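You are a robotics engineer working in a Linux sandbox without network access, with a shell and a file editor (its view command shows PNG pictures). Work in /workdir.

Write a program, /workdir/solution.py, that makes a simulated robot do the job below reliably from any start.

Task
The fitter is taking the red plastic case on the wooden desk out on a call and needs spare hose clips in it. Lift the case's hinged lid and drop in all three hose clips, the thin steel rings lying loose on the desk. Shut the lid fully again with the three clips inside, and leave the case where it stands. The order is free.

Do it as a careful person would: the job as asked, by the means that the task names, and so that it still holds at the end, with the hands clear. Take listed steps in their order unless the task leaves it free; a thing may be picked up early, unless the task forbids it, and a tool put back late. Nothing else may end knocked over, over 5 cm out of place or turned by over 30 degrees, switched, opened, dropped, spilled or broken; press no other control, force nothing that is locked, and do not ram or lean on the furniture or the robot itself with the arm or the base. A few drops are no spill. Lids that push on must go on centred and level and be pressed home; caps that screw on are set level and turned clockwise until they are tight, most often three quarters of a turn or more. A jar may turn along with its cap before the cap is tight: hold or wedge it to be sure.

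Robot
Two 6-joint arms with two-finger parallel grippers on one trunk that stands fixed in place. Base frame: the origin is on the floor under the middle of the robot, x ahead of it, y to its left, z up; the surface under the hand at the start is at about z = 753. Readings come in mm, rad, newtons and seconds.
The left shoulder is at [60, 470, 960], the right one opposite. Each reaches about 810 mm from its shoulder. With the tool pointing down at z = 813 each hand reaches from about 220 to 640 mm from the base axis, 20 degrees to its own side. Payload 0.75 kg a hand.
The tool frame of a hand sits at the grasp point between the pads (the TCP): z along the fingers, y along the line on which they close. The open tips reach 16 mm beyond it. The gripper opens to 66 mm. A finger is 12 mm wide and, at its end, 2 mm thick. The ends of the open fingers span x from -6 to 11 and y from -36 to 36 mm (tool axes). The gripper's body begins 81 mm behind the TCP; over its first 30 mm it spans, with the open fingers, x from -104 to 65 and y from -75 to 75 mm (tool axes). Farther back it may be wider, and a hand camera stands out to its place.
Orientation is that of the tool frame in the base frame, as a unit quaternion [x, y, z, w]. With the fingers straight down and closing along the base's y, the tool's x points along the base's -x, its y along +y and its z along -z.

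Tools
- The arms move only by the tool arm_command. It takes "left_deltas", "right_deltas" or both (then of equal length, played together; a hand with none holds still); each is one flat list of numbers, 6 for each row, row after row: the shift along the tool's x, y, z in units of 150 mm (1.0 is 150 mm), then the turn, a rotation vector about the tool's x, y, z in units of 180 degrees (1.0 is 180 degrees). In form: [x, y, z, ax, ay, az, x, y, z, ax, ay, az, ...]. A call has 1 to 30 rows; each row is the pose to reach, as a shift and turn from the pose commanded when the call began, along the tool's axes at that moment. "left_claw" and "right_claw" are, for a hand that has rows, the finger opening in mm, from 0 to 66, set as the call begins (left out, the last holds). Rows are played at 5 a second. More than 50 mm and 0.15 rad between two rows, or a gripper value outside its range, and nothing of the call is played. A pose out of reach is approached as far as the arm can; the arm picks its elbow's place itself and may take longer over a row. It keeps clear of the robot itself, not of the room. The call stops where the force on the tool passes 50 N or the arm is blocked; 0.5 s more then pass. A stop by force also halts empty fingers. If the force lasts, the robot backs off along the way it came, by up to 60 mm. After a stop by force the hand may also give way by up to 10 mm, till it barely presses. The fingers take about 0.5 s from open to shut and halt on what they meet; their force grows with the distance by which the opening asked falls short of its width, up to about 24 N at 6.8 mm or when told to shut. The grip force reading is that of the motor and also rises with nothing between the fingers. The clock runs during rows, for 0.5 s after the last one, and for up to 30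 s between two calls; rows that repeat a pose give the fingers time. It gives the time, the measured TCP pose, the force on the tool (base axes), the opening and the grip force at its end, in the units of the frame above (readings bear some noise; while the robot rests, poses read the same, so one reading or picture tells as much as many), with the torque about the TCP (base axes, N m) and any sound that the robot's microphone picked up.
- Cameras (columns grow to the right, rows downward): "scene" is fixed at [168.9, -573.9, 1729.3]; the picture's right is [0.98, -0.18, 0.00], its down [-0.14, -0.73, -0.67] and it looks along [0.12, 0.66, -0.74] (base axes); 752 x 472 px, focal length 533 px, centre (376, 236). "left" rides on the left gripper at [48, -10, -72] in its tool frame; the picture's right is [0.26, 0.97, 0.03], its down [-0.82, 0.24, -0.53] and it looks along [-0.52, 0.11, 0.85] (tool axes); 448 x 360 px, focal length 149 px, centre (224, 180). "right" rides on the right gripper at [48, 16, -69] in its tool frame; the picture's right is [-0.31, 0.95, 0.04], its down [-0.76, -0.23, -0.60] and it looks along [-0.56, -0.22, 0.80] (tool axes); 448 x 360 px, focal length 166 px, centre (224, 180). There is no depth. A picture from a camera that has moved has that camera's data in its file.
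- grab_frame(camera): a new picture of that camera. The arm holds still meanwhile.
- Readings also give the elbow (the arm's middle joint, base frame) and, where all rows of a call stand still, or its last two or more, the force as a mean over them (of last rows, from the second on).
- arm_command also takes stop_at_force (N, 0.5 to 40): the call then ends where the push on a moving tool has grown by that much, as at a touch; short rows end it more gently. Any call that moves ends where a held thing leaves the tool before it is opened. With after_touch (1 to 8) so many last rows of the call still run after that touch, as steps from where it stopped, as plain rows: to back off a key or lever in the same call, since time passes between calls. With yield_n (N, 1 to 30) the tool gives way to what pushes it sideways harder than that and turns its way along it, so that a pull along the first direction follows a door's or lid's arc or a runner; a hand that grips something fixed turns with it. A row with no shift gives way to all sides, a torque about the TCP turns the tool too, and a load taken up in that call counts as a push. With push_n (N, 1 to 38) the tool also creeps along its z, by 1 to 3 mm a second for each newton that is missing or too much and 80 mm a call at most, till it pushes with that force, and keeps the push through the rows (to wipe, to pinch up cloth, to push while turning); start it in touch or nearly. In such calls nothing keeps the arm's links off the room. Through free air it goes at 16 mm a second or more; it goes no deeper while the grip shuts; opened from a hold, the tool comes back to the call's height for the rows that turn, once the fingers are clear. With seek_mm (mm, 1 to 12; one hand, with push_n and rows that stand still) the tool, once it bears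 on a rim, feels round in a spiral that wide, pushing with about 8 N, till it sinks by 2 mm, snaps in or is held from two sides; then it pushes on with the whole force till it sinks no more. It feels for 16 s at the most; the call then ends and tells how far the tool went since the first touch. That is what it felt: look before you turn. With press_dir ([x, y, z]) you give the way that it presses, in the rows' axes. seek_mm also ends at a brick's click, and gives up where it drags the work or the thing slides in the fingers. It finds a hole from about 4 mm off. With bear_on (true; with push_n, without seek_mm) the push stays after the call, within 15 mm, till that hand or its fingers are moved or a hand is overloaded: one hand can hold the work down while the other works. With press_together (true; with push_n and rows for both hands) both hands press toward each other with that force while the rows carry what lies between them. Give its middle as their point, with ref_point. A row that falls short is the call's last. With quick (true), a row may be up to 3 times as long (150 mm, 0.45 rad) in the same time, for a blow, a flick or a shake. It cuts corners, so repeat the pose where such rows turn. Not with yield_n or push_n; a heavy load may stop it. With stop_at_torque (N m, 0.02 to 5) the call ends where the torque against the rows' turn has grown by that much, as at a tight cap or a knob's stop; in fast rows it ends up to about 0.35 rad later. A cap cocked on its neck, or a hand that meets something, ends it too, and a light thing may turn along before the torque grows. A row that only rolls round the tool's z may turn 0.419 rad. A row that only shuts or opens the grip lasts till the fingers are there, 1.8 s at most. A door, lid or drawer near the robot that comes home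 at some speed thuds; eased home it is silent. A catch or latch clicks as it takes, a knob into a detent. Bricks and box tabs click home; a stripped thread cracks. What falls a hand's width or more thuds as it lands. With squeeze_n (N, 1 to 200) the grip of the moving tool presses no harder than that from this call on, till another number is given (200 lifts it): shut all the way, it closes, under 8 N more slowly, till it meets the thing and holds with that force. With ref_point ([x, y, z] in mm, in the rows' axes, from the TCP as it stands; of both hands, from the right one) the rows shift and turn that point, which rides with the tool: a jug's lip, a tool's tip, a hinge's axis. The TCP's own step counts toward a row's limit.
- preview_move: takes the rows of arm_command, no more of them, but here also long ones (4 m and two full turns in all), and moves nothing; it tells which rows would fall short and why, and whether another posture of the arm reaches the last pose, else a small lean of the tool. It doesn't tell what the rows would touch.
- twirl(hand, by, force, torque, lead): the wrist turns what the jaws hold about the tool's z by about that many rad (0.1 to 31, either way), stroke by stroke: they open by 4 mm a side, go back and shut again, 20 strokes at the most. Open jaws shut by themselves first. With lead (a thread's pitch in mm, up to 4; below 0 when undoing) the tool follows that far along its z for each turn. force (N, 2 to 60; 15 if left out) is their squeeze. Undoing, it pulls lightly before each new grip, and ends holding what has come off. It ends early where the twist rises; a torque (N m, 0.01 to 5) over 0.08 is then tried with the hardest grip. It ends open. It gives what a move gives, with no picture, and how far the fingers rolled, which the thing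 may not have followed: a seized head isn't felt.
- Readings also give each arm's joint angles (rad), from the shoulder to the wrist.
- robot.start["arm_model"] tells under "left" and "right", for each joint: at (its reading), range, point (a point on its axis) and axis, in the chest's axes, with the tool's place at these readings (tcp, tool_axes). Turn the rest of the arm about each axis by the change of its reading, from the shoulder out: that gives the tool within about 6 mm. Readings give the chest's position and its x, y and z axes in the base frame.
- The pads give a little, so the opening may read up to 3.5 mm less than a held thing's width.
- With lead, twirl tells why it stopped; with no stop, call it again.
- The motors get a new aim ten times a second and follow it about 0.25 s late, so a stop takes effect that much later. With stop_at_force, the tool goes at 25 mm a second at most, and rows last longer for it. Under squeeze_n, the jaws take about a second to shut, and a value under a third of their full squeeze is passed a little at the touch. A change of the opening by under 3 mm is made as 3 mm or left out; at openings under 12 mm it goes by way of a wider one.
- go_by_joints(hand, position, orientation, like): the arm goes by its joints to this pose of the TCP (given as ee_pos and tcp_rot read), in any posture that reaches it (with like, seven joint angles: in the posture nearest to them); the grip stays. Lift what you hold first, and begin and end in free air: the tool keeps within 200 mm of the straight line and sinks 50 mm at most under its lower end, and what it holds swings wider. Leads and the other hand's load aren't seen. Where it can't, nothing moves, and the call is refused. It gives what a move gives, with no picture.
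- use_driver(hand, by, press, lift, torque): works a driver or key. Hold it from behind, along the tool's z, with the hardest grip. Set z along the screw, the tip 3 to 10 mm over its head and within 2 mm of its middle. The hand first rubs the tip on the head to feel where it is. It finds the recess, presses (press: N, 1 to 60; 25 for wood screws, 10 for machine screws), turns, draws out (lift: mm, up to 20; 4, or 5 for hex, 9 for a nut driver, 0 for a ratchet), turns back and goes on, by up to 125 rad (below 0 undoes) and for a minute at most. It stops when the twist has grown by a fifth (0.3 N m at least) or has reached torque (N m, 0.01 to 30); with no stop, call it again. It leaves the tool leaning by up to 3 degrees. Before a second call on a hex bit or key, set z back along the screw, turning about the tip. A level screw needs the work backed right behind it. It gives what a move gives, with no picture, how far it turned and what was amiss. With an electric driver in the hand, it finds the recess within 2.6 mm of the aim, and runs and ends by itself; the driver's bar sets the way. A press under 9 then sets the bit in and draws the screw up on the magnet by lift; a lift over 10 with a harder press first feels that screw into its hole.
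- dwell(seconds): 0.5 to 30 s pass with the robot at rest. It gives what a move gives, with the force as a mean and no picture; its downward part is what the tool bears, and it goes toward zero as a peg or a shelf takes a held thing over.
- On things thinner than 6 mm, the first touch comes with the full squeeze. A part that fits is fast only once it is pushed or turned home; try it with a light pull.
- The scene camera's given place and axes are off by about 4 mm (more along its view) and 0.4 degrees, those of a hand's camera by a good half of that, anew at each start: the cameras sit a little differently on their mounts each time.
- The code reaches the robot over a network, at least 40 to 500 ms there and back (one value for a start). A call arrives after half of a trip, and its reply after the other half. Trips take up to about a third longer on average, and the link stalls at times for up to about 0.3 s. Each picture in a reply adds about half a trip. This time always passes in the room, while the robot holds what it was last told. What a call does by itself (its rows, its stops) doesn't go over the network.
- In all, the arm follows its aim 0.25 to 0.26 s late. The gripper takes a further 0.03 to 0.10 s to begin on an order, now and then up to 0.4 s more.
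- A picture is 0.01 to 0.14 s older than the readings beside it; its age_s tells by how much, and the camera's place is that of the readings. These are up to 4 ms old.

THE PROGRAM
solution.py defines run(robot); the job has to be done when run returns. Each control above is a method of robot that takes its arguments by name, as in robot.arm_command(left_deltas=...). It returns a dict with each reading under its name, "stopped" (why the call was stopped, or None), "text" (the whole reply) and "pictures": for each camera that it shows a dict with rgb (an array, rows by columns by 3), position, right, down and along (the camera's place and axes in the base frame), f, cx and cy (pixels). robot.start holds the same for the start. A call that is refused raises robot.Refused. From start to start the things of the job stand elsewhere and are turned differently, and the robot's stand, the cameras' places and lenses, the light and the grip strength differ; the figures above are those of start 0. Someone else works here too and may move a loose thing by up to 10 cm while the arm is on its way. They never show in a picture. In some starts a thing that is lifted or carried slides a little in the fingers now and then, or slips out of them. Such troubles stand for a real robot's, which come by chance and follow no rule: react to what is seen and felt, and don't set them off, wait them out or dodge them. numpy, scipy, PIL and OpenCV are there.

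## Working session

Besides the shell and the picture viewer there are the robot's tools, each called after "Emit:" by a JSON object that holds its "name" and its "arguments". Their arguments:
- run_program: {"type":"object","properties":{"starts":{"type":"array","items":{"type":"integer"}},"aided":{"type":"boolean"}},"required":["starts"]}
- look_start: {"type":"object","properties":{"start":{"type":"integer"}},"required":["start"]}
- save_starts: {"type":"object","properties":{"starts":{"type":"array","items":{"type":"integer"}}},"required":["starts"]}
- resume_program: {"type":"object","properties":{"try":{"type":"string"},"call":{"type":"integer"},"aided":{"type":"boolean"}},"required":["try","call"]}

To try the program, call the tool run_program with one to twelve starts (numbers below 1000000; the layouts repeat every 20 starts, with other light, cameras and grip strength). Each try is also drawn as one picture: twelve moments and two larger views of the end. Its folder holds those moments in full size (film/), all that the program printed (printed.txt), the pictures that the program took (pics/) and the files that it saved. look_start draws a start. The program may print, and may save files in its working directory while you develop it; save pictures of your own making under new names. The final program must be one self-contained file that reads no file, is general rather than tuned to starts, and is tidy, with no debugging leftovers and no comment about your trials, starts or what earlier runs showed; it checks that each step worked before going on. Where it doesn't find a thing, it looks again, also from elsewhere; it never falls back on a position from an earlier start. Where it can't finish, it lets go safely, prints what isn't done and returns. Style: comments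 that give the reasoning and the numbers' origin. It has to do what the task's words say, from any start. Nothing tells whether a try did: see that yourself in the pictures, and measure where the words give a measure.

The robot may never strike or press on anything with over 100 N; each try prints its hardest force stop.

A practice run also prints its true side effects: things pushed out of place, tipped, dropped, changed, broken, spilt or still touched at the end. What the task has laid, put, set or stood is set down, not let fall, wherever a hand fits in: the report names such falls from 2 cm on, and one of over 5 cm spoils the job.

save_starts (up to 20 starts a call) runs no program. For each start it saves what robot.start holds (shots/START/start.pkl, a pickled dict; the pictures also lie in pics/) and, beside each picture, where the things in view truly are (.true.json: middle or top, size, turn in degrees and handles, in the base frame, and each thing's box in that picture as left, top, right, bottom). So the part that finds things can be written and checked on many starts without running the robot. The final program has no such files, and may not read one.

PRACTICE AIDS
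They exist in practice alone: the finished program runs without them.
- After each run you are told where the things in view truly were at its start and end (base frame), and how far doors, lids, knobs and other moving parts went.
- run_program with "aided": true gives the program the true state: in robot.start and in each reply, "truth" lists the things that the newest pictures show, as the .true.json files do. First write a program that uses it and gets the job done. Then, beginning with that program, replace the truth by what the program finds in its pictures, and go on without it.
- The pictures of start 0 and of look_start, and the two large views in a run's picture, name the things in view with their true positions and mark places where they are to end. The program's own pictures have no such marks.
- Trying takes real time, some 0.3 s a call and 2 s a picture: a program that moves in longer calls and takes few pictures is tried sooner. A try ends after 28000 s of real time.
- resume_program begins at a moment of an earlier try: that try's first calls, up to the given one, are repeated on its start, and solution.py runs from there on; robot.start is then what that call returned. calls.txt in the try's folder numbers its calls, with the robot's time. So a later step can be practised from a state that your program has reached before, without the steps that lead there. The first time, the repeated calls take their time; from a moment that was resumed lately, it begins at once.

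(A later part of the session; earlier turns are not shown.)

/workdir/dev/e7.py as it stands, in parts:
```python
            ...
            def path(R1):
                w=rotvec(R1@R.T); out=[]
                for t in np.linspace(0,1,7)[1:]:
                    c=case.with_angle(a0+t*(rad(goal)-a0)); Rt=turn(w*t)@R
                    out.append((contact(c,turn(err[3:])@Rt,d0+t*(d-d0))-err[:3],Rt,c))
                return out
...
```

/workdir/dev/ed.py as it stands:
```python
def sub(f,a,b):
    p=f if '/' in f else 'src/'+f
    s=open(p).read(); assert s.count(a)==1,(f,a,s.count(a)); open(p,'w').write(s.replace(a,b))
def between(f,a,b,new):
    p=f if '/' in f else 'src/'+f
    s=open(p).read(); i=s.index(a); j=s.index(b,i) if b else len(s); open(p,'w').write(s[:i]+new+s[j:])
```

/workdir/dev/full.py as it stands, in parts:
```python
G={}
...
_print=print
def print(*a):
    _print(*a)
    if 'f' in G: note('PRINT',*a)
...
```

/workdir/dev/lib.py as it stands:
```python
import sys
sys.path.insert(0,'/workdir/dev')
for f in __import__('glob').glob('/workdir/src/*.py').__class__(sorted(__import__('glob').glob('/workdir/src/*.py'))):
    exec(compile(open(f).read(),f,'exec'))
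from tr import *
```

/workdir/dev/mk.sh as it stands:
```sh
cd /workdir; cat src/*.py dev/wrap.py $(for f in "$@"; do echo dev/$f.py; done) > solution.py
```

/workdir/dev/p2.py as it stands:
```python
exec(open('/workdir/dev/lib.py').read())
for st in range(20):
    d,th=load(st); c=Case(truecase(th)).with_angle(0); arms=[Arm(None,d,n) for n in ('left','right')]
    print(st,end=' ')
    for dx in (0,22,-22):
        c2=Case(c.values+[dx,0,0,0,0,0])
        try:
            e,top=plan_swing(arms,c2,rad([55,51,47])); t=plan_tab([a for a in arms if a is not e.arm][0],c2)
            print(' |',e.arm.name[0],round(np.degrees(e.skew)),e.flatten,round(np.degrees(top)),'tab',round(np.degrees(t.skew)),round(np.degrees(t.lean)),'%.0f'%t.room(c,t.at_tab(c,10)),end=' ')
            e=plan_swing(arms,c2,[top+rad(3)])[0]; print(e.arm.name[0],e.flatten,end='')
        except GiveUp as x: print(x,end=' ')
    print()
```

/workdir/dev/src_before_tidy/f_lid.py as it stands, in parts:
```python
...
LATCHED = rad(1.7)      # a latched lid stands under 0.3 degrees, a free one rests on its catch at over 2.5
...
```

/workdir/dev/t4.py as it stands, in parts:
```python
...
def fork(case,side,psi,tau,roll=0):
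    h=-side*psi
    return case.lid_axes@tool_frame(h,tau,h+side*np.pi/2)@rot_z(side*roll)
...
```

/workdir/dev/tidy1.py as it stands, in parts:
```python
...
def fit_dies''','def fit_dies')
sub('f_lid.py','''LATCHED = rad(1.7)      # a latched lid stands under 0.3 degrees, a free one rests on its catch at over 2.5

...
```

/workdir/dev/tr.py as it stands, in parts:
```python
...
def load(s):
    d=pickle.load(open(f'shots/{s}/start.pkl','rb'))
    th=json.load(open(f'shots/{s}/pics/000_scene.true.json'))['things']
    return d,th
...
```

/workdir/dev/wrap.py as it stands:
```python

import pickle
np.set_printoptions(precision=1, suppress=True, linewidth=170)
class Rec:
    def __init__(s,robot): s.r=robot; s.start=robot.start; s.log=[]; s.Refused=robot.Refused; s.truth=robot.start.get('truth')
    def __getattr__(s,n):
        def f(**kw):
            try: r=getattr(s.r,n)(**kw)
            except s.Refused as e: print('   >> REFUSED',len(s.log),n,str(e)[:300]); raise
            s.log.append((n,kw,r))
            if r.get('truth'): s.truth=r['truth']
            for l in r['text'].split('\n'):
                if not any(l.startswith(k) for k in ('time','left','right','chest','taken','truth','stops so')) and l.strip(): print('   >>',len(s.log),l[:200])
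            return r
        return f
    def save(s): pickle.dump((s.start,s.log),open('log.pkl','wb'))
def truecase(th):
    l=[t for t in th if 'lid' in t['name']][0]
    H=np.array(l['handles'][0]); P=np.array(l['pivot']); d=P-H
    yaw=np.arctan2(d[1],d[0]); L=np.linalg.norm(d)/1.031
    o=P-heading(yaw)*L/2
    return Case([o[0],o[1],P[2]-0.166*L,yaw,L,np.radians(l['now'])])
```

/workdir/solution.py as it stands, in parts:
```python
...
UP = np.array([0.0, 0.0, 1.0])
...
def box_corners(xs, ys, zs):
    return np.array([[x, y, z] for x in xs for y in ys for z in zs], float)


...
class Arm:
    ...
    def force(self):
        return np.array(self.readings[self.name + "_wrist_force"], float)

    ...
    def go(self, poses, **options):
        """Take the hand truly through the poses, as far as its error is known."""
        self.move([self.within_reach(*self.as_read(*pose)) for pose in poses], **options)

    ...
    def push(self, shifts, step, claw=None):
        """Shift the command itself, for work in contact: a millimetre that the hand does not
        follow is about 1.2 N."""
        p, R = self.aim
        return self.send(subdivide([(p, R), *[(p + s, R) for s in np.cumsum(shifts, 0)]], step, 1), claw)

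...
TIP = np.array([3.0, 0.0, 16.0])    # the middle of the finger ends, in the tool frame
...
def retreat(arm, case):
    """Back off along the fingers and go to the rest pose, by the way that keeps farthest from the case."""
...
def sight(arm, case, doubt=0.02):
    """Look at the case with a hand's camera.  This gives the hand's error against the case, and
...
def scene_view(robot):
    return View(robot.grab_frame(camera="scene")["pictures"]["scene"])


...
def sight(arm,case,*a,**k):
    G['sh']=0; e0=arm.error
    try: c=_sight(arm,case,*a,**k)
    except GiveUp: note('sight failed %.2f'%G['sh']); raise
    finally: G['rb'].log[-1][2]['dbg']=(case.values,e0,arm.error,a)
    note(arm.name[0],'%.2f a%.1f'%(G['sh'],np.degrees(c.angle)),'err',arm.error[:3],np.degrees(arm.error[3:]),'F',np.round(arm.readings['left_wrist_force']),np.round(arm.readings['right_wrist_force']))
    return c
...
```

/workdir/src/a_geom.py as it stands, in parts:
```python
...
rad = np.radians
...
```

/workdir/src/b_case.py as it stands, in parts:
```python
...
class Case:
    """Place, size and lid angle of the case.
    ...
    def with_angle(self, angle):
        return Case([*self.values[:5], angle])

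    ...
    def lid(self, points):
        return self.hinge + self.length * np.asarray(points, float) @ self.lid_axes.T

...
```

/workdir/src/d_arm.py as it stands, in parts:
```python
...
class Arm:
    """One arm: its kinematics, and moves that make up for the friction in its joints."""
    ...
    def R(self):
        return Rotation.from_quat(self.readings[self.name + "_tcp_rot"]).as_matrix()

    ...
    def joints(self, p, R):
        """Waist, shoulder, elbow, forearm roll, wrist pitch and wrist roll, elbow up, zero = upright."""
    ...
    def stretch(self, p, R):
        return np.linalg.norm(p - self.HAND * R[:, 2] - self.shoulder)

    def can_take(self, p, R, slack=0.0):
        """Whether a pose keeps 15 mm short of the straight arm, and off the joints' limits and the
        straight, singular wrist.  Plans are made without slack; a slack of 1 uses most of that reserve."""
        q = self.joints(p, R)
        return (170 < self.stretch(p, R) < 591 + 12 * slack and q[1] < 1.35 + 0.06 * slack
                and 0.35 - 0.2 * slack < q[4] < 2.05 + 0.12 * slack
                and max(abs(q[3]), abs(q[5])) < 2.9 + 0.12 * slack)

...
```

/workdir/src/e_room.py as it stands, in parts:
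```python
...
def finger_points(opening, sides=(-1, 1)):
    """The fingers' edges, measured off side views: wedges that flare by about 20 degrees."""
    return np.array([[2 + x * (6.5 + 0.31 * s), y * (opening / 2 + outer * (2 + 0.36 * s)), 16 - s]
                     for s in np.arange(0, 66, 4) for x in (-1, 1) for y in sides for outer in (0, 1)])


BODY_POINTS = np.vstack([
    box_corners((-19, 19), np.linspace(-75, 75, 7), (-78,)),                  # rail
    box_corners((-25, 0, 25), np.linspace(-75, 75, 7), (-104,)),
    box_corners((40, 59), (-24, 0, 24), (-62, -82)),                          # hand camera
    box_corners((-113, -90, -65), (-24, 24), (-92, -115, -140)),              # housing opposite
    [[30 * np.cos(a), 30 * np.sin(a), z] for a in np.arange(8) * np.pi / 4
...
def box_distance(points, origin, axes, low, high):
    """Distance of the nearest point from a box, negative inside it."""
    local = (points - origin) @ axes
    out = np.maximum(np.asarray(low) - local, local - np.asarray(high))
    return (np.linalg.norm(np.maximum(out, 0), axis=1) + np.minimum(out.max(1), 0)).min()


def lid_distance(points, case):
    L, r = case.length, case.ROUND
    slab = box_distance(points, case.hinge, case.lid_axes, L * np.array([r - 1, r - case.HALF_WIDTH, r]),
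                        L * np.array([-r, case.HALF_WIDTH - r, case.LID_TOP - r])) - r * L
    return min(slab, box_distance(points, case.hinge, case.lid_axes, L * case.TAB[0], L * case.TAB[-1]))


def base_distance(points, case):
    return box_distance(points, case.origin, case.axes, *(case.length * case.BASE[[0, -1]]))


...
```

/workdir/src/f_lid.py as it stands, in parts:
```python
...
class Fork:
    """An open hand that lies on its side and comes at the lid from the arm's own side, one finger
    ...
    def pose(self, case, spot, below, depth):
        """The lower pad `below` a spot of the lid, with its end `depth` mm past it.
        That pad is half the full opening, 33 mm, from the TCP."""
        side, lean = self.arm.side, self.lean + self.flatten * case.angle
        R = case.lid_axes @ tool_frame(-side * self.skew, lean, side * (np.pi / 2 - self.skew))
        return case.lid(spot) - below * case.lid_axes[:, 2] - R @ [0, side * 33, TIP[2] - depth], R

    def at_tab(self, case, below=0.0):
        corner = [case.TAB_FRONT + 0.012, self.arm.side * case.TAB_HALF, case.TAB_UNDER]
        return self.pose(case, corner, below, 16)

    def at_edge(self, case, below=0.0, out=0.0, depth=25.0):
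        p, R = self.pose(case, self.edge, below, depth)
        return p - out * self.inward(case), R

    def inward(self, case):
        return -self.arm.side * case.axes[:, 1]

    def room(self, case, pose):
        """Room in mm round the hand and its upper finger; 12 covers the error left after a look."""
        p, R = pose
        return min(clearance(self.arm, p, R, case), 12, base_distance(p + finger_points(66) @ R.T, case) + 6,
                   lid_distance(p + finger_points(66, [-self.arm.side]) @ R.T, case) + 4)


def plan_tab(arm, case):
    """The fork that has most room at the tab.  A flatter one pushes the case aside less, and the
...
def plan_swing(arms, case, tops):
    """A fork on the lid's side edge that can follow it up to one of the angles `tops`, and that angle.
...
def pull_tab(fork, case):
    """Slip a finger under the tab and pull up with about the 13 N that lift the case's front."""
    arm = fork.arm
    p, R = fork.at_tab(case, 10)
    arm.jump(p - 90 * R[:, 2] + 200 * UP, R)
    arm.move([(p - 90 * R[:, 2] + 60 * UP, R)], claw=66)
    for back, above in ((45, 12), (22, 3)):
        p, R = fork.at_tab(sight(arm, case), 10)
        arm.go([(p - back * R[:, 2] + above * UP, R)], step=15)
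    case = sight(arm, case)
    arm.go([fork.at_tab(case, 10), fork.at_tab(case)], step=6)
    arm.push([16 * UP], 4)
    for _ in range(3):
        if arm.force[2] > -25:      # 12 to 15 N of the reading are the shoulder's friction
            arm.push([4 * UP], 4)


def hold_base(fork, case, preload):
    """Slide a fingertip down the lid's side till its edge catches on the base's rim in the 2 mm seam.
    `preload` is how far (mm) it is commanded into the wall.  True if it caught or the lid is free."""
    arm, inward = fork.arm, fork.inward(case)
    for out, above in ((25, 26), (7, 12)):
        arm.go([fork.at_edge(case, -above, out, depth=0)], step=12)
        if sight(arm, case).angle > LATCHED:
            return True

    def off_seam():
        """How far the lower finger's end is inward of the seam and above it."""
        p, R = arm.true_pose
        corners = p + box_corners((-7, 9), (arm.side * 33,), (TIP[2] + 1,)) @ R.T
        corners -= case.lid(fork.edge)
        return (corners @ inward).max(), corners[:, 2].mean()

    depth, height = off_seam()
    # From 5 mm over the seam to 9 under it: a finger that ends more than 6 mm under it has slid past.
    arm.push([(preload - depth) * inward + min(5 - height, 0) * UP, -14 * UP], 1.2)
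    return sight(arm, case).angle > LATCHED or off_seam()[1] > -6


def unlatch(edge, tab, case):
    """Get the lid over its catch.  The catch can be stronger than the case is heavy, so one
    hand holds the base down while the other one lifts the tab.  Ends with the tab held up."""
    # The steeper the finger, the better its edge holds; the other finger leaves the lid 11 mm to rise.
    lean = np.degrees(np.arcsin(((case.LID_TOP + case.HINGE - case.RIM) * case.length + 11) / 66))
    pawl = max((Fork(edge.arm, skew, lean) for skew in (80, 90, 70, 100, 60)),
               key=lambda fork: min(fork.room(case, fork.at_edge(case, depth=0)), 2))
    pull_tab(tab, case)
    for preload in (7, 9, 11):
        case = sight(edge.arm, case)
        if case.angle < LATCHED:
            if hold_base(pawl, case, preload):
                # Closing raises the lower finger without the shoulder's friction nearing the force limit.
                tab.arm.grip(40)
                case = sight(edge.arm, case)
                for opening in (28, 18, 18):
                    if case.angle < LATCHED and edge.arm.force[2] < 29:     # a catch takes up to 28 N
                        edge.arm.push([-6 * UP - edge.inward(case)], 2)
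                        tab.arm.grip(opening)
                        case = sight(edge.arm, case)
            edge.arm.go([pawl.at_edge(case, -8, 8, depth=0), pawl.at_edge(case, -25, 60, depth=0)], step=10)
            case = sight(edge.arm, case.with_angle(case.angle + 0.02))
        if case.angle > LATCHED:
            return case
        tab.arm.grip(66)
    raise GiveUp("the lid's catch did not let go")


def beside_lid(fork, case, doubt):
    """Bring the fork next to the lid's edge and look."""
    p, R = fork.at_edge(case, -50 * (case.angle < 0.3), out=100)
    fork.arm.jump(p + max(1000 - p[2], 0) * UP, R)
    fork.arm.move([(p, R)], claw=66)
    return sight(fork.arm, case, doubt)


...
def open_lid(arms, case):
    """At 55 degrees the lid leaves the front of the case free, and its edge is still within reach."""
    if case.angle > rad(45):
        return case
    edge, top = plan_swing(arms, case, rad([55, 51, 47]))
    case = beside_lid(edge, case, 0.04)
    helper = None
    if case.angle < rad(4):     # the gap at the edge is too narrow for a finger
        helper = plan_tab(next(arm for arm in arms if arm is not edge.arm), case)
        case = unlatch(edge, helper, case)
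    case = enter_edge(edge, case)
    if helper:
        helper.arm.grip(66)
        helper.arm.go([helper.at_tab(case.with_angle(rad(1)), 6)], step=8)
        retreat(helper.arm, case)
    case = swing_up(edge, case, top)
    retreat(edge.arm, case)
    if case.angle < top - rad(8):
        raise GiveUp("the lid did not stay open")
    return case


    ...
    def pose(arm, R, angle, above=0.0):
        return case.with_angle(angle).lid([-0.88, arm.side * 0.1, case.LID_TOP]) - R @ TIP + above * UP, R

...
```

View /workdir/dev/m2.png

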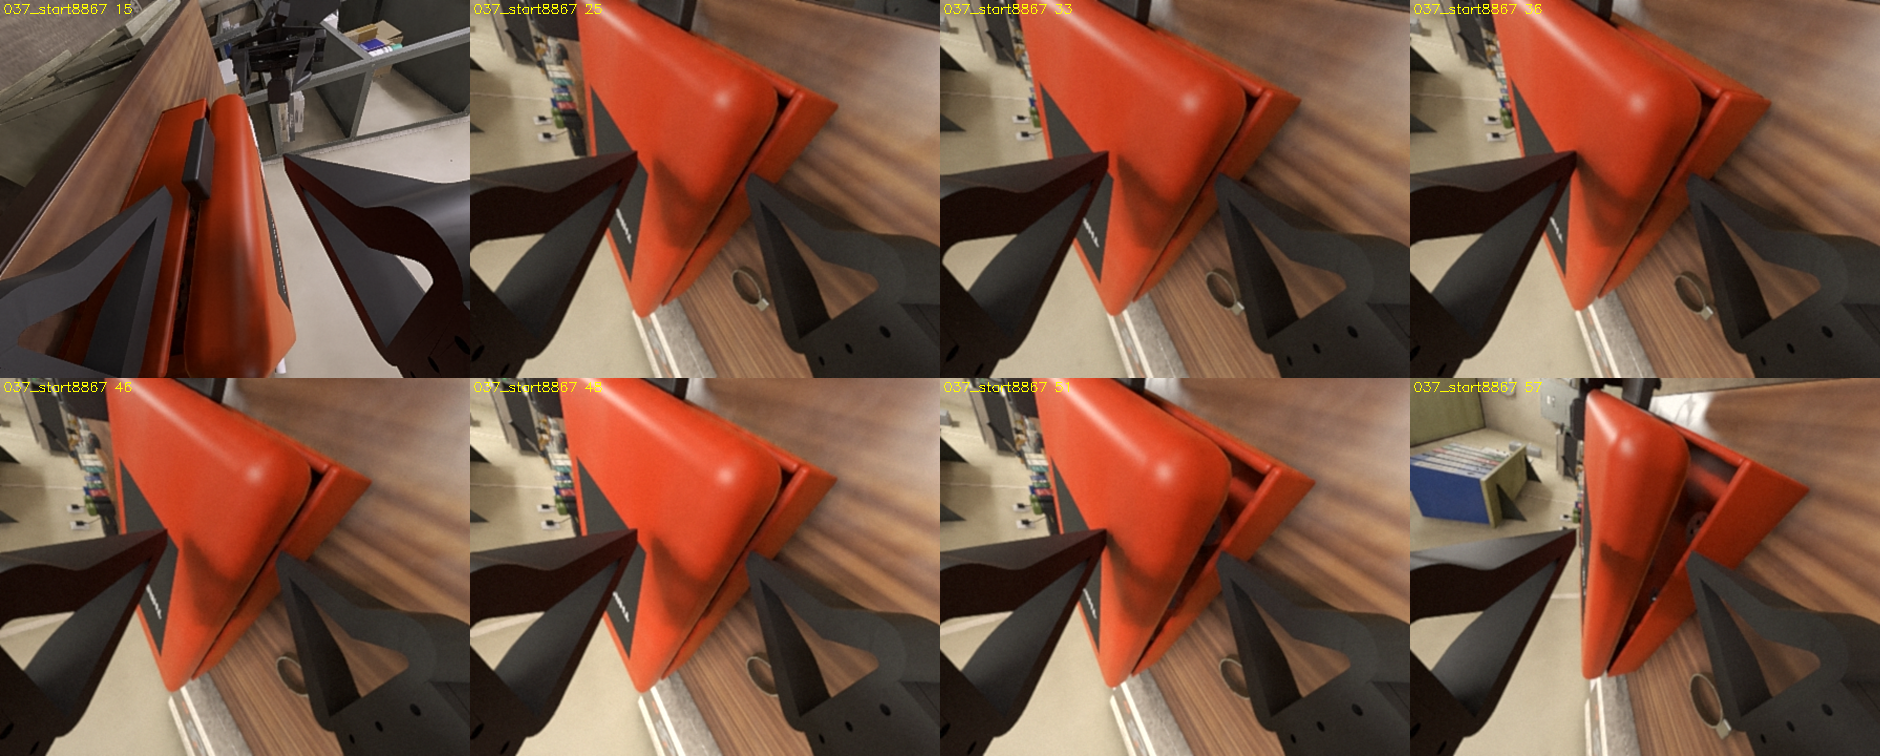

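```bash
cd /workdir; cat > dev/p5.py <<'E'
exec(open('/workdir/dev/lib.py').read())
def parts(arm,p,R,case):
    body=p+BODY_POINTS@R.T
    return np.array([box_distance(body,0,np.eye(3),(-200,-600,805),(190,600,850)),body[:,2].min()-case.desk,min(base_distance(body,case),lid_distance(body,case)),base_distance(p+finger_points(66)@R.T,case)]).round().astype(int)
for st in (6,7,13,2,8,11,9,5,1,16):
    d,th=load(st); c=Case(truecase(th)).with_angle(0); arms=[Arm(None,d,n) for n in ('right','left')]
    e,top=plan_swing(arms,c,rad([55,51,47])); a=[a for a in arms if a is not e.arm][0]; t=plan_tab(a,c)
    P=t.at_tab(c,10)
    print(st,a.name[0],'tab',c.lid([-1.06,0,0]).round(),'yaw%.0f'%np.degrees(c.yaw),round(np.degrees(t.skew)),round(np.degrees(t.lean)),parts(a,*P,c),a.joints(*P)[3:],'tip',((P[0]+P[1]@[3,a.side*33,16]-c.lid([-1,0,0]))@c.axes).round())
    for skew,lean in((50,85),(60,85),(70,85),(70,92),(75,85),(75,92)):
        f=Fork(a,skew,lean); P=f.pose(c,[-1.04,-a.side*0.05,c.TAB_UNDER],10,0)
        print('      ',skew,lean,parts(a,*P,c),a.joints(*P)[3:],a.can_take(*P),round(a.stretch(*P)))
E
python dev/p5.py
```

```text
6 r tab [266.  32. 809.] yaw2 80 80 [12 25 12  2] [ 2.63  1.1  -1.41] tip [-17. -15. -10.]
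       50 85 [-22  19  20  11] [-2.68  1.15 -1.74] True 376
       60 85 [-22  19   4  10] [-2.98  1.15 -1.63] False 366
       70 85 [-12  19  -9  10] [ 3.    1.15 -1.52] False 366
       70 92 [-21   7   0  10] [ 3.01  1.33 -1.53] False 370
       75 85 [  3  19 -12   7] [ 2.85  1.15 -1.47] True 369
       75 92 [-1  7  0  7] [ 2.86  1.33 -1.49] True 373
7 r tab [289.  41. 811.] yaw2 75 85 [24 19 19  6] [ 2.77  1.18 -1.45] tip [-16. -16.  -8.]
       50 85 [-22  20  19  11] [-2.7   1.1  -1.75] True 392
       60 85 [-14  20   2  11] [-3.    1.09 -1.62] False 383
       70 85 [ 9 20 -9 10] [ 2.97  1.09 -1.5 ] False 383
       70 92 [-1  8  0 10] [ 2.98  1.27 -1.52] False 387
       75 85 [ 22  20 -12   8] [ 2.82  1.09 -1.44] True 387
       75 92 [19  8  0  7] [ 2.83  1.27 -1.47] True 391
13 r tab [317. 130. 804.] yaw-2 75 70 [52 33 17  5] [ 2.79  0.53 -1.33] tip [-14. -13. -13.]
       50 85 [-22  12  27   9] [-2.52  0.88 -1.95] True 487
       60 85 [-13  12  17   9] [-2.85  0.85 -1.75] True 474
       70 85 [16 12  4  9] [ 3.09  0.84 -1.54] False 471
       70 92 [14  0  5  8] [ 3.1   1.01 -1.55] False 474
       75 85 [35 12  1  6] [ 2.92  0.84 -1.44] False 473
       75 92 [34  0  2  6] [ 2.95  1.01 -1.46] False 475
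2 l tab [287. -24. 804.] yaw-6 70 85 [22 18 22  8] [-2.76  1.23  1.47] tip [-15.  16.  -8.]
       50 85 [-22  20  20  11] [2.85 1.15 1.67] True 372
       60 85 [-15  20   3  11] [-3.12  1.15  1.57] False 368
       70 85 [16 20 -9 10] [-2.82  1.15  1.46] True 373
       70 92 [14  7  0 10] [-2.84  1.33  1.48] True 378
       75 85 [ 29  20 -12   8] [-2.67  1.15  1.41] True 380
       75 92 [29  7  0  7] [-2.69  1.33  1.44] True 384
8 l tab [319.  67. 805.] yaw-9 70 85 [63 11 25  6] [-2.42  1.36  1.46] tip [-13.  12.  -8.]
       50 85 [-12  13  26   9] [-3.11  1.35  1.57] False 303
       60 85 [17 13 16  9] [-2.8   1.34  1.52] True 310
       70 85 [56 13  2  9] [-2.51  1.32  1.45] True 325
       70 92 [55  0  4  9] [-2.52  1.49  1.49] True 332
       75 85 [64 13  0  6] [-2.36  1.31  1.4 ] True 336
       75 92 [63  0  1  6] [-2.38  1.48  1.45] True 343
11 r tab [323.   2. 808.] yaw2 70 85 [42 12 25  6] [ 2.74  1.22 -1.46] tip [-13. -13.  -8.]
       50 85 [-16  14  25  10] [-2.87  1.16 -1.66] True 365
       60 85 [ 5 14 15  9] [ 3.1   1.16 -1.56] False 362
       70 85 [38 14  0  9] [ 2.8   1.16 -1.46] True 368
       70 92 [36  1  2  9] [ 2.81  1.34 -1.48] True 372
       75 85 [57 14 -2  6] [ 2.65  1.16 -1.4 ] True 374
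       75 92 [56  1  0  6] [ 2.67  1.33 -1.44] True 379
9 r tab [332.  84. 803.] yaw7 70 85 [69 16 25  7] [ 2.69  1.03 -1.36] tip [-14. -15.  -8.]
       50 85 [-4 17 21 11] [-2.91  0.95 -1.69] False 440
       60 85 [24 17  7 10] [ 3.06  0.95 -1.53] False 438
       70 85 [62 17 -7 10] [ 2.74  0.96 -1.36] True 445
       70 92 [61  5  0 10] [ 2.77  1.13 -1.39] True 448
       75 85 [ 75  17 -10   7] [ 2.58  0.97 -1.27] True 452
       75 92 [74  5  0  7] [ 2.63  1.13 -1.32] True 455
5 r tab [354.  84. 800.] yaw5 70 85 [85 17 24  7] [ 2.68  1.01 -1.35] tip [-14. -15.  -8.]
       50 85 [ 7 18 21 11] [-2.91  0.92 -1.69] False 451
       60 85 [41 18  6 10] [ 3.05  0.92 -1.52] False 449
       70 85 [79 18 -8 10] [ 2.72  0.93 -1.34] True 456
       70 92 [78  6  0 10] [ 2.76  1.1  -1.38] True 459
       75 85 [ 95  18 -11   7] [ 2.57  0.95 -1.25] True 463
       75 92 [94  6  0  7] [ 2.62  1.11 -1.3 ] True 466
1 l tab [355. -34. 807.] yaw-4 70 85 [81 18 22  8] [-2.65  1.11  1.38] tip [-15.  16.  -8.]
       50 85 [ 7 20 20 11] [2.96 1.03 1.65] False 407
       60 85 [39 20  3 11] [-3.01  1.03  1.51] False 407
       70 85 [76 20 -9 10] [-2.7   1.04  1.37] True 415
       70 92 [75  7  0 10] [-2.73  1.21  1.41] True 419
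       75 85 [ 95  20 -12   7] [-2.55  1.05  1.3 ] True 423
       75 92 [95  7  0  7] [-2.59  1.22  1.34] True 426
16 l tab [424.   9. 817.] yaw-6 70 85 [160  16  25   7] [-2.34  1.11  1.22] tip [-14.  15.  -8.]
       50 85 [81 18 21 11] [-3.01  1.01  1.51] False 405
       60 85 [115  18   7  10] [-2.7   1.02  1.36] True 414
       70 85 [154  18  -7  10] [-2.4   1.05  1.21] True 431
       70 92 [152   5   0  10] [-2.46  1.21  1.26] True 434
       75 85 [166  18 -10   7] [-2.26  1.07  1.13] True 442
       75 92 [166   5   0   7] [-2.33  1.22  1.19] True 446
```

```bash
cd /workdir; cat > dev/ut.py <<'E'
# unlatch only
_un=unlatch; _grip=Arm.grip
def grip(self,o):
    _grip(self,o)
    if o in (40,28,18): G.setdefault('gf',[]).append((o,self.readings[self.name+'_gripper_force']))
Arm.grip=grip
class Done(Exception): pass
def unlatch(edge,tab,case):
    G['gf']=[]; c0=truecase(G['rb'].truth)
    try: _un(edge,tab,case); r='ok'
    except GiveUp as e: r=e
    _print(r,G['gf'],'drift',((truecase(G['rb'].truth).values-c0.values)*[1,1,1,57,1,57])[[0,1,3]]); raise Done
_r3=run
def run(robot):
    try: _r3(robot)
    except Done: pass
E
cat > dev/vC.py <<'E'
def at_tab(self, case, below=0.0):
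    return self.pose(case, [case.TAB_FRONT + 0.012, self.arm.side * (case.TAB_HALF-0.025), case.TAB_UNDER], below, 16)
_pt=plan_tab
def plan_tab(arm,case):
    f=_pt(arm,case); f.lean=rad(90); f.at_tab=at_tab.__get__(f); return f
E
sh dev/mk.sh full ut vC
```

```text
(no output)
```

Emit:
{"name": "run_program", "arguments": {"starts": [8867,206,217], "aided": true}}

```text
start 8867: the program ran to its end; ended at 79 s after 50 calls; force stops 0; side effects: tool case lid is still touched; picture: runs/038_start8867/film.png
truly, at the start (base frame, mm): tool case lid middle [494.0, 46.0, 831.0], turned to -0.0 degrees (shut 0.0, open 60.0); hose clip middle [417.0, -229.0, 756.0], turned 68.0 degrees; hose clip middle [496.0, 212.0, 756.0], turned 104.0 degrees; hose clip middle [495.0, -169.0, 756.0], turned -32.0 degrees
truly, at the end (base frame, mm): tool case lid middle [500.0, 30.0, 840.0], turned to 2.6 degrees (shut 0.0, open 60.0); hose clip middle [496.0, 212.0, 756.0], turned 104.0 degrees; hose clip middle [495.0, -169.0, 756.0], turned -32.0 degrees; threading die middle [383.0, 100.0, 762.0], turned -95.0 degrees; threading die middle [499.0, 103.0, 762.0], turned -92.0 degrees; red tool case middle [500.0, 30.0, 779.0], turned -88.0 degrees; threading die middle [610.0, 106.0, 762.0], turned -87.0 degrees; supplier card middle [567.0, 484.0, 751.0], turned 2.0 degrees; small mug middle [676.0, 437.0, 793.0], turned 1.0 degrees
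truly, parts that move: tool case lid turns from 0 (shut) to 60 (open) degrees: -0 at the start, -0 to 2.6 on the way, 2.6 at the end; far pedestal top drawer slides from 0 (shut) to 400 (open) mm: 20 at the start, 20 to 20 on the way, 20 at the end
ok [(40, 6.0), (28, 9.0), (18, 11.7), (18, 12.2), (40, 3.0)] drift [  5.1 -16.    0.3]

start 206: the program ran to its end; ended at 45 s after 29 calls; force stops 0; side effects: tool case lid is still touched; picture: runs/038_start206/film.png
truly, at the start (base frame, mm): tool case lid middle [466.0, 40.0, 829.0], turned to -0.0 degrees (shut 0.0, open 60.0); hose clip middle [383.0, -311.0, 755.0], turned 157.0 degrees; hose clip middle [320.0, 237.0, 755.0], turned 25.0 degrees; hose clip middle [517.0, -170.0, 755.0], turned 106.0 degrees
truly, at the end (base frame, mm): tool case lid middle [468.0, 38.0, 838.0], turned to 2.7 degrees (shut 0.0, open 60.0); hose clip middle [383.0, -311.0, 755.0], turned 157.0 degrees; hose clip middle [320.0, 237.0, 755.0], turned 25.0 degrees; hose clip middle [517.0, -170.0, 755.0], turned 106.0 degrees; threading die middle [351.0, 101.0, 761.0], turned -92.0 degrees; threading die middle [465.0, 109.0, 761.0], turned -91.0 degrees; red tool case middle [467.0, 38.0, 778.0], turned -88.0 degrees; threading die middle [468.0, 40.0, 761.0], turned -89.0 degrees; threading die middle [470.0, -30.0, 761.0], turned -86.0 degrees; threading die middle [574.0, 114.0, 761.0], turned -87.0 degrees; small mug middle [630.0, 391.0, 792.0], turned -67.0 degrees; far pedestal top drawer middle [379.0, 532.0, 578.0], slid to 20.0 (shut 0.0, open 400.0)
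truly, parts that move: tool case lid turns from 0 (shut) to 60 (open) degrees: -0 at the start, -0 to 2.7 on the way, 2.7 at the end; far pedestal top drawer slides from 0 (shut) to 400 (open) mm: 20 at the start, 20 to 20 on the way, 20 at the end
ok [(40, 2.2)] drift [ 0.1 -2.   0. ]

start 217: the program ran to its end; ended at 57 s after 33 calls; force stops 0; side effects: tool case lid is still touched; picture: runs/038_start217/film.png
truly, at the start (base frame, mm): tool case lid middle [541.0, 61.0, 829.0], turned to -0.0 degrees (shut 0.0, open 60.0); hose clip middle [518.0, -267.0, 761.0], turned 124.0 degrees; hose clip middle [412.0, 309.0, 761.0], turned 50.0 degrees; hose clip middle [386.0, -192.0, 761.0], turned -20.0 degrees
truly, at the end (base frame, mm): tool case lid middle [546.0, 54.0, 841.0], turned to 4.0 degrees (shut 0.0, open 60.0); hose clip middle [518.0, -267.0, 761.0], turned 124.0 degrees; hose clip middle [412.0, 309.0, 761.0], turned 50.0 degrees; hose clip middle [386.0, -192.0, 761.0], turned -20.0 degrees; threading die middle [441.0, 118.0, 767.0], turned -95.0 degrees; threading die middle [547.0, 119.0, 767.0], turned -94.0 degrees; red tool case middle [545.0, 54.0, 782.0], turned -91.0 degrees; threading die middle [546.0, 56.0, 767.0], turned -92.0 degrees; threading die middle [544.0, -9.0, 767.0], turned -89.0 degrees; threading die middle [647.0, 118.0, 767.0], turned -90.0 degrees; supplier card middle [628.0, 525.0, 756.0], turned 47.0 degrees; far pedestal top drawer middle [466.0, 527.0, 584.0], slid to 20.0 (shut 0.0, open 400.0)
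truly, parts that move: tool case lid turns from 0 (shut) to 60 (open) degrees: -0 at the start, -0 to 4 on the way, 4 at the end; far pedestal top drawer slides from 0 (shut) to 400 (open) mm: 20 at the start, 20 to 20 on the way, 20 at the end
ok [(40, 4.8), (28, 6.6)] drift [ 2.8 -6.9  1.3]
```

```bash
cd /workdir; cat > dev/tt.py <<'E'
import pickle,sys,numpy as np
np.set_printoptions(precision=0,suppress=True,linewidth=200)
st,log=pickle.load(open(f'runs/{sys.argv[1]}/log.pkl','rb')); N={int(l.split()[0]):l for l in open(f'runs/{sys.argv[1]}/notes.txt')}
for i,(n,kw,r) in enumerate(log[:75]):
    if n=='grab_frame' and i>13:
        l=[t for t in r['truth'] if 'lid' in t['name']]; q=log[i-1][2]
        if l and 'left_opening' in q: print(N.get(i+1,'').strip().replace('  ',' ').replace('  ',' '),'|',l[0]['now'],np.array(l[0]['handles'][0]),np.array(l[0]['pivot']),q['left_opening'],q['right_opening'],max(q['left_gripper_force'],q['right_gripper_force']))
E
python dev/tt.py 038_start8867; python dev/tt.py 038_start217
```

```text
15 r 0.89 a0.0 err [ 2.4 -21.7 5.1] [ 0.9 0.6 -3. ] F [ 3. -0. 7.] [ -5. -10. 10.] | -0.0 [300.  41. 820.] [676.  51. 811.] 66.0 66.0 0.1
19 l 0.95 a0.0 err [-12.6 -17.1 -2.1] [-0.1 0.9 -1. ] F [ 2. -0. 7.] [ 6. 9. -26.] | 0.0 [301.  42. 820.] [676.  52. 811.] 66.0 66.0 0.1
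21 l 0.98 a0.0 err [-10.7 -17.5 -0.5] [ 0.2 0.8 -0.7] F [ -0. 2. -11.] [ 6. 9. -26.] | 0.0 [301.  42. 820.] [676.  52. 811.] 66.0 66.0 0.2
23 l 0.97 a0.0 err [-10.8 -18.1 -0.3] [ 0.2 0.9 -0.7] F [-9. 7. 5.] [ 7. 9. -26.] | 0.0 [300.  42. 820.] [676.  52. 811.] 66.0 66.0 0.1
25 l 0.97 a0.0 err [-13.1 -13.7 -0.2] [ 0.2 1. -0.7] F [-12. 13. 16.] [ 7. 5. -23.] | 0.0 [303.  38. 820.] [679.  47. 811.] 64.7 66.0 0.0
27 l 0.91 a0.0 err [-14.7 -10.9 -6.6] [ 0.6 -0.2 -0.9] F [-10. 7. 9.] [ 4. 5. -21.] | 0.1 [304.  34. 828.] [680.  45. 811.] 66.0 42.9 6.0
30 l 0.91 a0.0 err [-15.2 -8.6 -7.4] [ 0.9 -0.4 -1.3] F [-8. 6. 13.] [ 3. 2. -19.] | 0.1 [305.  32. 830.] [681.  45. 811.] 66.0 32.3 9.0
33 l 0.90 a0.0 err [-16.6 -7.8 -7.9] [ 1.6 -0.4 -1.7] F [-10. 8. 18.] [ 6. 2. -23.] | 0.1 [307.  30. 832.] [683.  45. 813.] 66.0 23.1 11.7
36 l 0.92 a0.0 err [-17.5 -7.4 -7.6] [ 1.8 -0.3 -1.7] F [-14. 12. 27.] [ 6. -1. -22.] | 0.1 [308.  30. 832.] [683.  44. 814.] 66.0 23.1 12.2
38 l 0.95 a0.0 err [-16. -7.2 -14.9] [ 0.3 -1.5 -0.9] F [11. -7. -9.] [ 2. -1. -20.] | 0.1 [305.  32. 836.] [680.  42. 811.] 66.0 19.8 4.5
40 l 0.93 a0.0 err [-11.9 -7.1 -1.5] [ 0.2 0.6 -0.6] F [ 12. -7. -10.] [ -2. -5. -18.] | 0.0 [301.  32. 820.] [677.  42. 811.] 66.0 66.0 0.1
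42 l 0.98 a0.0 err [-11.6 -7.5 -0.2] [ 0.3 0.8 -0.8] F [-10. 7. 3.] [ -3. -5. -18.] | 0.0 [301.  32. 820.] [677.  42. 811.] 66.0 66.0 0.3
44 l 0.97 a0.0 err [-11.5 -8.1 -0.2] [ 0.2 0.9 -0.9] F [-9. 8. 5.] [ -2. -4. -18.] | 0.0 [301.  32. 820.] [677.  42. 811.] 66.0 66.0 0.3
46 l 0.96 a0.0 err [-14.3 -1.1 -0. ] [ 0.2 0.9 -1.2] F [-11. 14. 17.] [ 1. -3. -18.] | 0.0 [304.  25. 820.] [680.  37. 811.] 64.7 66.0 0.2
48 l 0.90 a1.9 err [-15.5 -1.1 -1.3] [ 0.5 0.8 -1.2] F [-10. 11. 15.] [ 0. -4. -13.] | 2.4 [306.  24. 835.] [681.  36. 811.] 66.0 41.2 3.0
50 l 0.94 a2.7 err [-13.7 1.7 -0. ] [ 0.4 0.9 -1.2] F [11. -7. -9.] [ -0. -3. -13.] | 2.6 [306.  24. 837.] [681.  36. 811.] 66.0 40.6 0.9
15 r 0.94 a0.0 err [-4.5 1. -1.2] [ 0.3 -3.1 1.3] F [-6. 0. 6.] [ -7. -11. 8.] | -0.0 [366.  68. 818.] [706.  55. 811.] 66.0 66.0 0.2
20 l 0.94 a0.0 err [ 6.5 12.1 1.7] [-2.5 2.4 3. ] F [-6. 1. 6.] [ 10. 13. -26.] | 0.1 [365.  65. 819.] [705.  55. 811.] 66.0 66.0 0.2
22 l 0.99 a0.0 err [1.8 6.6 1. ] [-2.2 3.1 3.5] F [-1. 2. -8.] [ 8. 10. -25.] | 0.1 [365.  64. 819.] [705.  55. 811.] 66.0 66.0 0.1
24 l 0.97 a0.0 err [2.3 6.7 1.2] [-2.2 3.2 3.4] F [-11. 8. 6.] [ 8. 11. -25.] | 0.1 [365.  64. 819.] [705.  55. 811.] 66.0 66.0 0.6
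26 l 0.97 a0.0 err [ 0.3 10. 1.1] [-2.2 3.2 3.2] F [-16. 16. 17.] [ 9. 8. -24.] | 0.1 [367.  61. 819.] [707.  53. 811.] 65.5 66.0 0.0
28 l 0.96 a0.0 err [ -1.5 10.1 -10. ] [-2. 1.5 2.9] F [-14. 12. 14.] [ 8. 7. -23.] | 2.5 [369.  58. 833.] [708.  53. 811.] 66.0 41.8 4.8
31 l 0.99 a2.9 err [-0.1 14.2 0.6] [-2.2 3.2 2.5] F [-10. 12. 18.] [ 3. -1. -16.] | 3.0 [370.  56. 836.] [709.  52. 811.] 66.0 30.8 6.6
33 l 0.96 a5.3 err [ 3. 17.8 5.6] [-3. 4.2 2. ] F [15. -6. -8.] [ -0. -4. -13.] | 4.0 [370.  57. 842.] [709.  52. 811.] 66.0 28.6 1.6
```

```bash
cd /workdir; python - <<'E'
import sys; sys.path.insert(0,'dev')
from ed import *
sub('f_lid.py','''        corner = [case.TAB_FRONT + 0.012, self.arm.side * case.TAB_HALF, case.TAB_UNDER]
        return self.pose(case, corner, below, 16)
''','''        """As far under the tab as the hand's body allows, which is nearly to its middle."""
        spot = [case.TAB_FRONT + 0.012, self.arm.side * (case.TAB_HALF - 0.02), case.TAB_UNDER]
        return self.pose(case, spot, below, 16)
''')
sub('f_lid.py','''    def room(self, case, pose):
''','''    def off_seam(self, case):
        """How far the lower finger's end now is inward of the lid's lower edge, and above it."""
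        p, R = self.arm.true_pose
        corners = p + box_corners((-7, 9), (self.arm.side * 33,), (TIP[2] + 1,)) @ R.T - case.lid(self.edge)
        return (corners @ self.inward(case)).max(), corners[:, 2].mean()

    def room(self, case, pose):
''')
sub('f_lid.py','''    arm.go([fork.at_tab(case, 10), fork.at_tab(case)], step=6)
''','''    under = fork.at_tab(case, 10)
    # Rising gives room to flatten the finger.  It then lifts nearer to the middle, so the case rolls less.
    fork.lean += rad(5)
    arm.go([under, fork.at_tab(case)], step=6)
''')
between('f_lid.py','def hold_base','def unlatch','''def hold_base(fork, case, preload):
    """Slide a fingertip down the lid's side till its edge catches on the base's rim in the 2 mm seam.
    `preload` is how far (mm) it is commanded into the wall."""
    for out, above in ((25, 26), (7, 12)):
        fork.arm.go([fork.at_edge(case, -above, out, depth=0)], step=12)
        case = sight(fork.arm, case)
        if case.angle > LATCHED:
            return case
    depth, height = fork.off_seam(case)
    # The stroke runs from 5 mm over the seam to 9 mm under it.
    fork.arm.push([(preload - depth) * fork.inward(case) + min(5 - height, 0) * UP, -14 * UP], 1.2)
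    return sight(fork.arm, case)


def pry(pawl, tab, case):
    """Lift the tab in steps while the other hand holds the base down.  Closing the hand raises its
    lower finger without the shoulder's friction bringing the reading near the force limit."""
    # The first step's load bends the arm back by about 3 mm, which would draw the case off the pawl.
    for opening, bend in ((40, 3), (28, 1), (18, 1)):
        if case.angle > LATCHED or pawl.off_seam(case)[1] < -6:     # free, or the pawl is off the rim
            break
        if opening < 40 and pawl.arm.force[2] < 29:                 # a catch takes up to 28 N
            pawl.arm.push([-6 * UP - pawl.inward(case)], 2)
        tab.arm.push([bend * tab.inward(case)], bend / 4.5, claw=opening)
        case = sight(pawl.arm, case)
    return case


''')
between('f_lid.py','    for preload in (7, 9, 11):','            edge.arm.go([pawl','''    for preload in (7, 9, 9, 11):
        case = sight(edge.arm, case)
        if case.angle < LATCHED:
            case = pry(pawl, tab, hold_base(pawl, case, preload))
''')
sub('f_lid.py','''    if helper:
        helper.arm.grip(66)
        helper.arm.go([helper.at_tab(case.with_angle(rad(1)), 6)], step=8)
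        retreat(helper.arm, case)
''','''    if helper:
        leave_tab(helper, case)
''')
sub('f_lid.py','def beside_lid','''def leave_tab(fork, case):
    """Draw the finger out sideways by twice its depth, since the case may have slid towards it."""
    p, R = fork.at_tab(case.with_angle(rad(1)), 6)
    fork.arm.grip(66)
    fork.arm.go([(p, R), (p - 50 * fork.inward(case), R)], step=8)
    retreat(fork.arm, case)


def beside_lid''')
E
python dev/p2.py | cut -c1-150; sh dev/mk.sh full; cat >> solution.py <<'E'
E
cat > dev/ut.py <<'E'
# stop after the tab hand has gone
_lv=leave_tab; _pt2=pull_tab; _snd=Arm.send
def send2(self,c,claw=None):
    r=_snd(self,c,claw)
    if claw in (40,28,18): G['gf'].append((claw,self.readings[self.name+'_gripper_force']))
    return r
Arm.send=send2
class Done(Exception): pass
def swing_up(fork,case,angle):
    sight(fork.arm,case)
    _print(G['gf'],'drift',((truecase(G['rb'].truth).values-truecase(G['rb'].start['truth']).values)*[1,1,1,57,1,57])[[0,1,3]])
    fork.arm.go([fork.at_edge(case,3,50)],step=8); retreat(fork.arm,case); scene_view(fork.arm.robot); raise Done
_r3=run
def run(robot):
    G['gf']=[]
    try: _r3(robot)
    except Done: pass
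E
sh dev/mk.sh full ut
```

```text
0  | l 80 0 55 tab 70 85 12 l 0 | l 80 0 55 tab 70 85 12 l 0 | l 80 0 55 tab 75 85 12 l 0
1  | r 80 0.25 55 tab 70 85 12 r 0.25 | r 80 0.25 55 tab 65 85 12 r 0.25 | r 80 0 55 tab 70 85 12 r 0.25
2  | r 80 0 55 tab 70 85 12 r 0 | r 80 0 55 tab 70 85 12 r 0 | r 80 0 55 tab 75 85 12 r 0
3  | l 80 0 55 tab 75 85 11 l 0 | l 80 0 55 tab 70 75 12 l 0 | l 80 0 55 tab 75 75 12 l 0
4  | l 80 0 55 tab 70 85 11 l 0 | l 80 0 55 tab 70 85 11 l 0.25 | l 80 0 55 tab 70 80 12 l 0
5  | l 80 0 55 tab 70 85 12 l 0 | l 80 0.25 55 tab 65 85 12 l 0.25 | l 80 0 55 tab 70 85 12 l 0
6  | l 80 0 55 tab 80 85 8 l 0 | l 80 0 55 tab 75 85 6 l 0 | l 80 0 55 tab 80 65 5 l 0
7  | l 80 0 55 tab 75 85 11 l 0 | l 80 0 55 tab 75 85 11 l 0 | l 80 0 55 tab 80 85 8 l 0
8  | r 80 0 55 tab 70 85 11 r 0 | r 80 0 55 tab 70 85 11 r 0 | r 80 0 55 tab 70 85 11 r 0
9  | l 80 0 55 tab 70 85 12 l 0 | l 80 0 55 tab 70 85 12 l 0 | l 80 0 55 tab 70 85 12 l 0
10  | l 80 0 55 tab 70 85 12 l 0 | l 80 0 55 tab 70 85 12 l 0 | l 80 0 55 tab 70 85 12 l 0
11  | l 80 0 55 tab 70 85 12 l 0 | l 80 0 55 tab 70 85 12 l 0.25 | l 80 0 55 tab 70 85 12 l 0
12  | r 100 0 55 tab 70 85 12 r 0 | r 80 0 55 tab 70 85 12 r 0 | r 100 0 55 tab 70 85 12 r 0
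13  | l 80 0 55 tab 75 70 11 l 0 | l 80 0 55 tab 75 75 11 l 0 | l 80 0 55 tab 55 70 9 l 0
14  | r 80 0 55 tab 65 85 12 r 0 | r 80 0 55 tab 65 85 12 r 0 | r 80 0 55 tab 65 85 12 r 0
15  | l 80 0 55 tab 75 65 12 l 0 | l 70 0 55 tab 75 75 12 l 0.25 | l 80 0 55 tab 60 70 11 l 0
16  | r 80 0.45 55 tab 70 85 12 r 0.45 | r 80 0.45 55 tab 70 85 12 r 0.45 | r 80 0.45 55 tab 70 85 12 r 0.45
17  | l 80 0.25 55 tab 75 85 11 l 0.25 | l 70 0.25 55 tab 70 75 12 l 0.45 | l 70 0 55 tab 75 80 11 l 0.25
18  | l 80 0.25 55 tab 70 85 12 l 0.25 | l 80 0.45 55 tab 70 85 12 l 0.45 | l 80 0.25 55 tab 70 85 12 l 0.25
19  | l 80 0.25 55 tab 70 85 12 r 0.25 | l 80 0.45 55 tab 70 85 12 l 0.45 | l 80 0.25 55 tab 75 85 10 l 0.25
```

Emit:
{"name": "run_program", "arguments": {"starts": [8867,206,217,213], "aided": true}}

```text
start 8867: the program ran to its end; ended at 87 s after 57 calls; force stops 0; side effects: none; picture: runs/039_start8867/film.png
truly, at the start (base frame, mm): tool case lid middle [494.0, 46.0, 831.0], turned to -0.0 degrees (shut 0.0, open 60.0); hose clip middle [417.0, -229.0, 756.0], turned 68.0 degrees; hose clip middle [496.0, 212.0, 756.0], turned 104.0 degrees; hose clip middle [495.0, -169.0, 756.0], turned -32.0 degrees
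truly, at the end (base frame, mm): tool case lid middle [500.0, 32.0, 839.0], turned to 2.5 degrees (shut 0.0, open 60.0); hose clip middle [417.0, -229.0, 756.0], turned 68.0 degrees; hose clip middle [496.0, 212.0, 756.0], turned 104.0 degrees; hose clip middle [495.0, -169.0, 756.0], turned -32.0 degrees; small mug middle [676.0, 437.0, 793.0], turned 1.0 degrees; stapled report middle [818.0, 625.0, 805.0], turned -63.0 degrees
truly, parts that move: tool case lid turns from 0 (shut) to 60 (open) degrees: -0 at the start, -0 to 2.5 on the way, 2.5 at the end; far pedestal top drawer slides from 0 (shut) to 400 (open) mm: 20 at the start, 20 to 20 on the way, 20 at the end
[(40, 5.2), (40, 1.8)] drift [  6.1 -14.9   1.2]

start 206: the program ran to its end; ended at 76 s after 45 calls; force stops 0; side effects: none; picture: runs/039_start206/film.png
truly, at the start (base frame, mm): tool case lid middle [466.0, 40.0, 829.0], turned to -0.0 degrees (shut 0.0, open 60.0); hose clip middle [383.0, -311.0, 755.0], turned 157.0 degrees; hose clip middle [320.0, 237.0, 755.0], turned 25.0 degrees; hose clip middle [517.0, -170.0, 755.0], turned 106.0 degrees
truly, at the end (base frame, mm): tool case lid middle [472.0, 42.0, 836.0], turned to 2.3 degrees (shut 0.0, open 60.0); hose clip middle [383.0, -311.0, 755.0], turned 157.0 degrees; hose clip middle [320.0, 237.0, 755.0], turned 25.0 degrees; hose clip middle [517.0, -170.0, 755.0], turned 106.0 degrees
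truly, parts that move: tool case lid turns from 0 (shut) to 60 (open) degrees: -0 at the start, -0 to 2.3 on the way, 2.3 at the end; far pedestal top drawer slides from 0 (shut) to 400 (open) mm: 20 at the start, 20 to 20 on the way, 20 at the end
[(40, 1.5)] drift [ 5.2  2.  -0.3]

start 217: the program ran to its end; ended at 107 s after 57 calls; force stops 0; side effects: none; picture: runs/039_start217/film.png
truly, at the start (base frame, mm): tool case lid middle [541.0, 61.0, 829.0], turned to -0.0 degrees (shut 0.0, open 60.0); hose clip middle [518.0, -267.0, 761.0], turned 124.0 degrees; hose clip middle [412.0, 309.0, 761.0], turned 50.0 degrees; hose clip middle [386.0, -192.0, 761.0], turned -20.0 degrees
truly, at the end (base frame, mm): tool case lid middle [548.0, 50.0, 836.0], turned to 2.6 degrees (shut 0.0, open 60.0); hose clip middle [518.0, -267.0, 761.0], turned 124.0 degrees; hose clip middle [412.0, 309.0, 761.0], turned 50.0 degrees; hose clip middle [386.0, -192.0, 761.0], turned -20.0 degrees
truly, parts that move: tool case lid turns from 0 (shut) to 60 (open) degrees: -0 at the start, -0 to 2.6 on the way, 2.6 at the end; far pedestal top drawer slides from 0 (shut) to 400 (open) mm: 20 at the start, 20 to 20 on the way, 20 at the end
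[(40, 4.7), (40, 0.0)] drift [  5.7 -10.8   2. ]

start 213: the program ran to its end; ended at 73 s after 45 calls; force stops 0; side effects: none; picture: runs/039_start213/film.png
truly, at the start (base frame, mm): tool case lid middle [494.0, 125.0, 821.0], turned to -0.0 degrees (shut 0.0, open 60.0); hose clip middle [462.0, -239.0, 756.0], turned -71.0 degrees; hose clip middle [426.0, 437.0, 756.0], turned 74.0 degrees; hose clip middle [462.0, -136.0, 756.0], turned 177.0 degrees; threading die middle [393.0, 66.0, 762.0], turned -94.0 degrees
truly, at the end (base frame, mm): tool case lid middle [498.0, 119.0, 828.0], turned to 2.5 degrees (shut 0.0, open 60.0); hose clip middle [462.0, -239.0, 756.0], turned -71.0 degrees; hose clip middle [426.0, 437.0, 756.0], turned 74.0 degrees; hose clip middle [462.0, -136.0, 756.0], turned 177.0 degrees
truly, parts that move: tool case lid turns from 0 (shut) to 60 (open) degrees: -0 at the start, -0 to 2.6 on the way, 2.5 at the end; far pedestal top drawer slides from 0 (shut) to 400 (open) mm: 20 at the start, 20 to 20 on the way, 20 at the end
[(40, 1.4)] drift [ 2.7 -5.5 -0.2]
```

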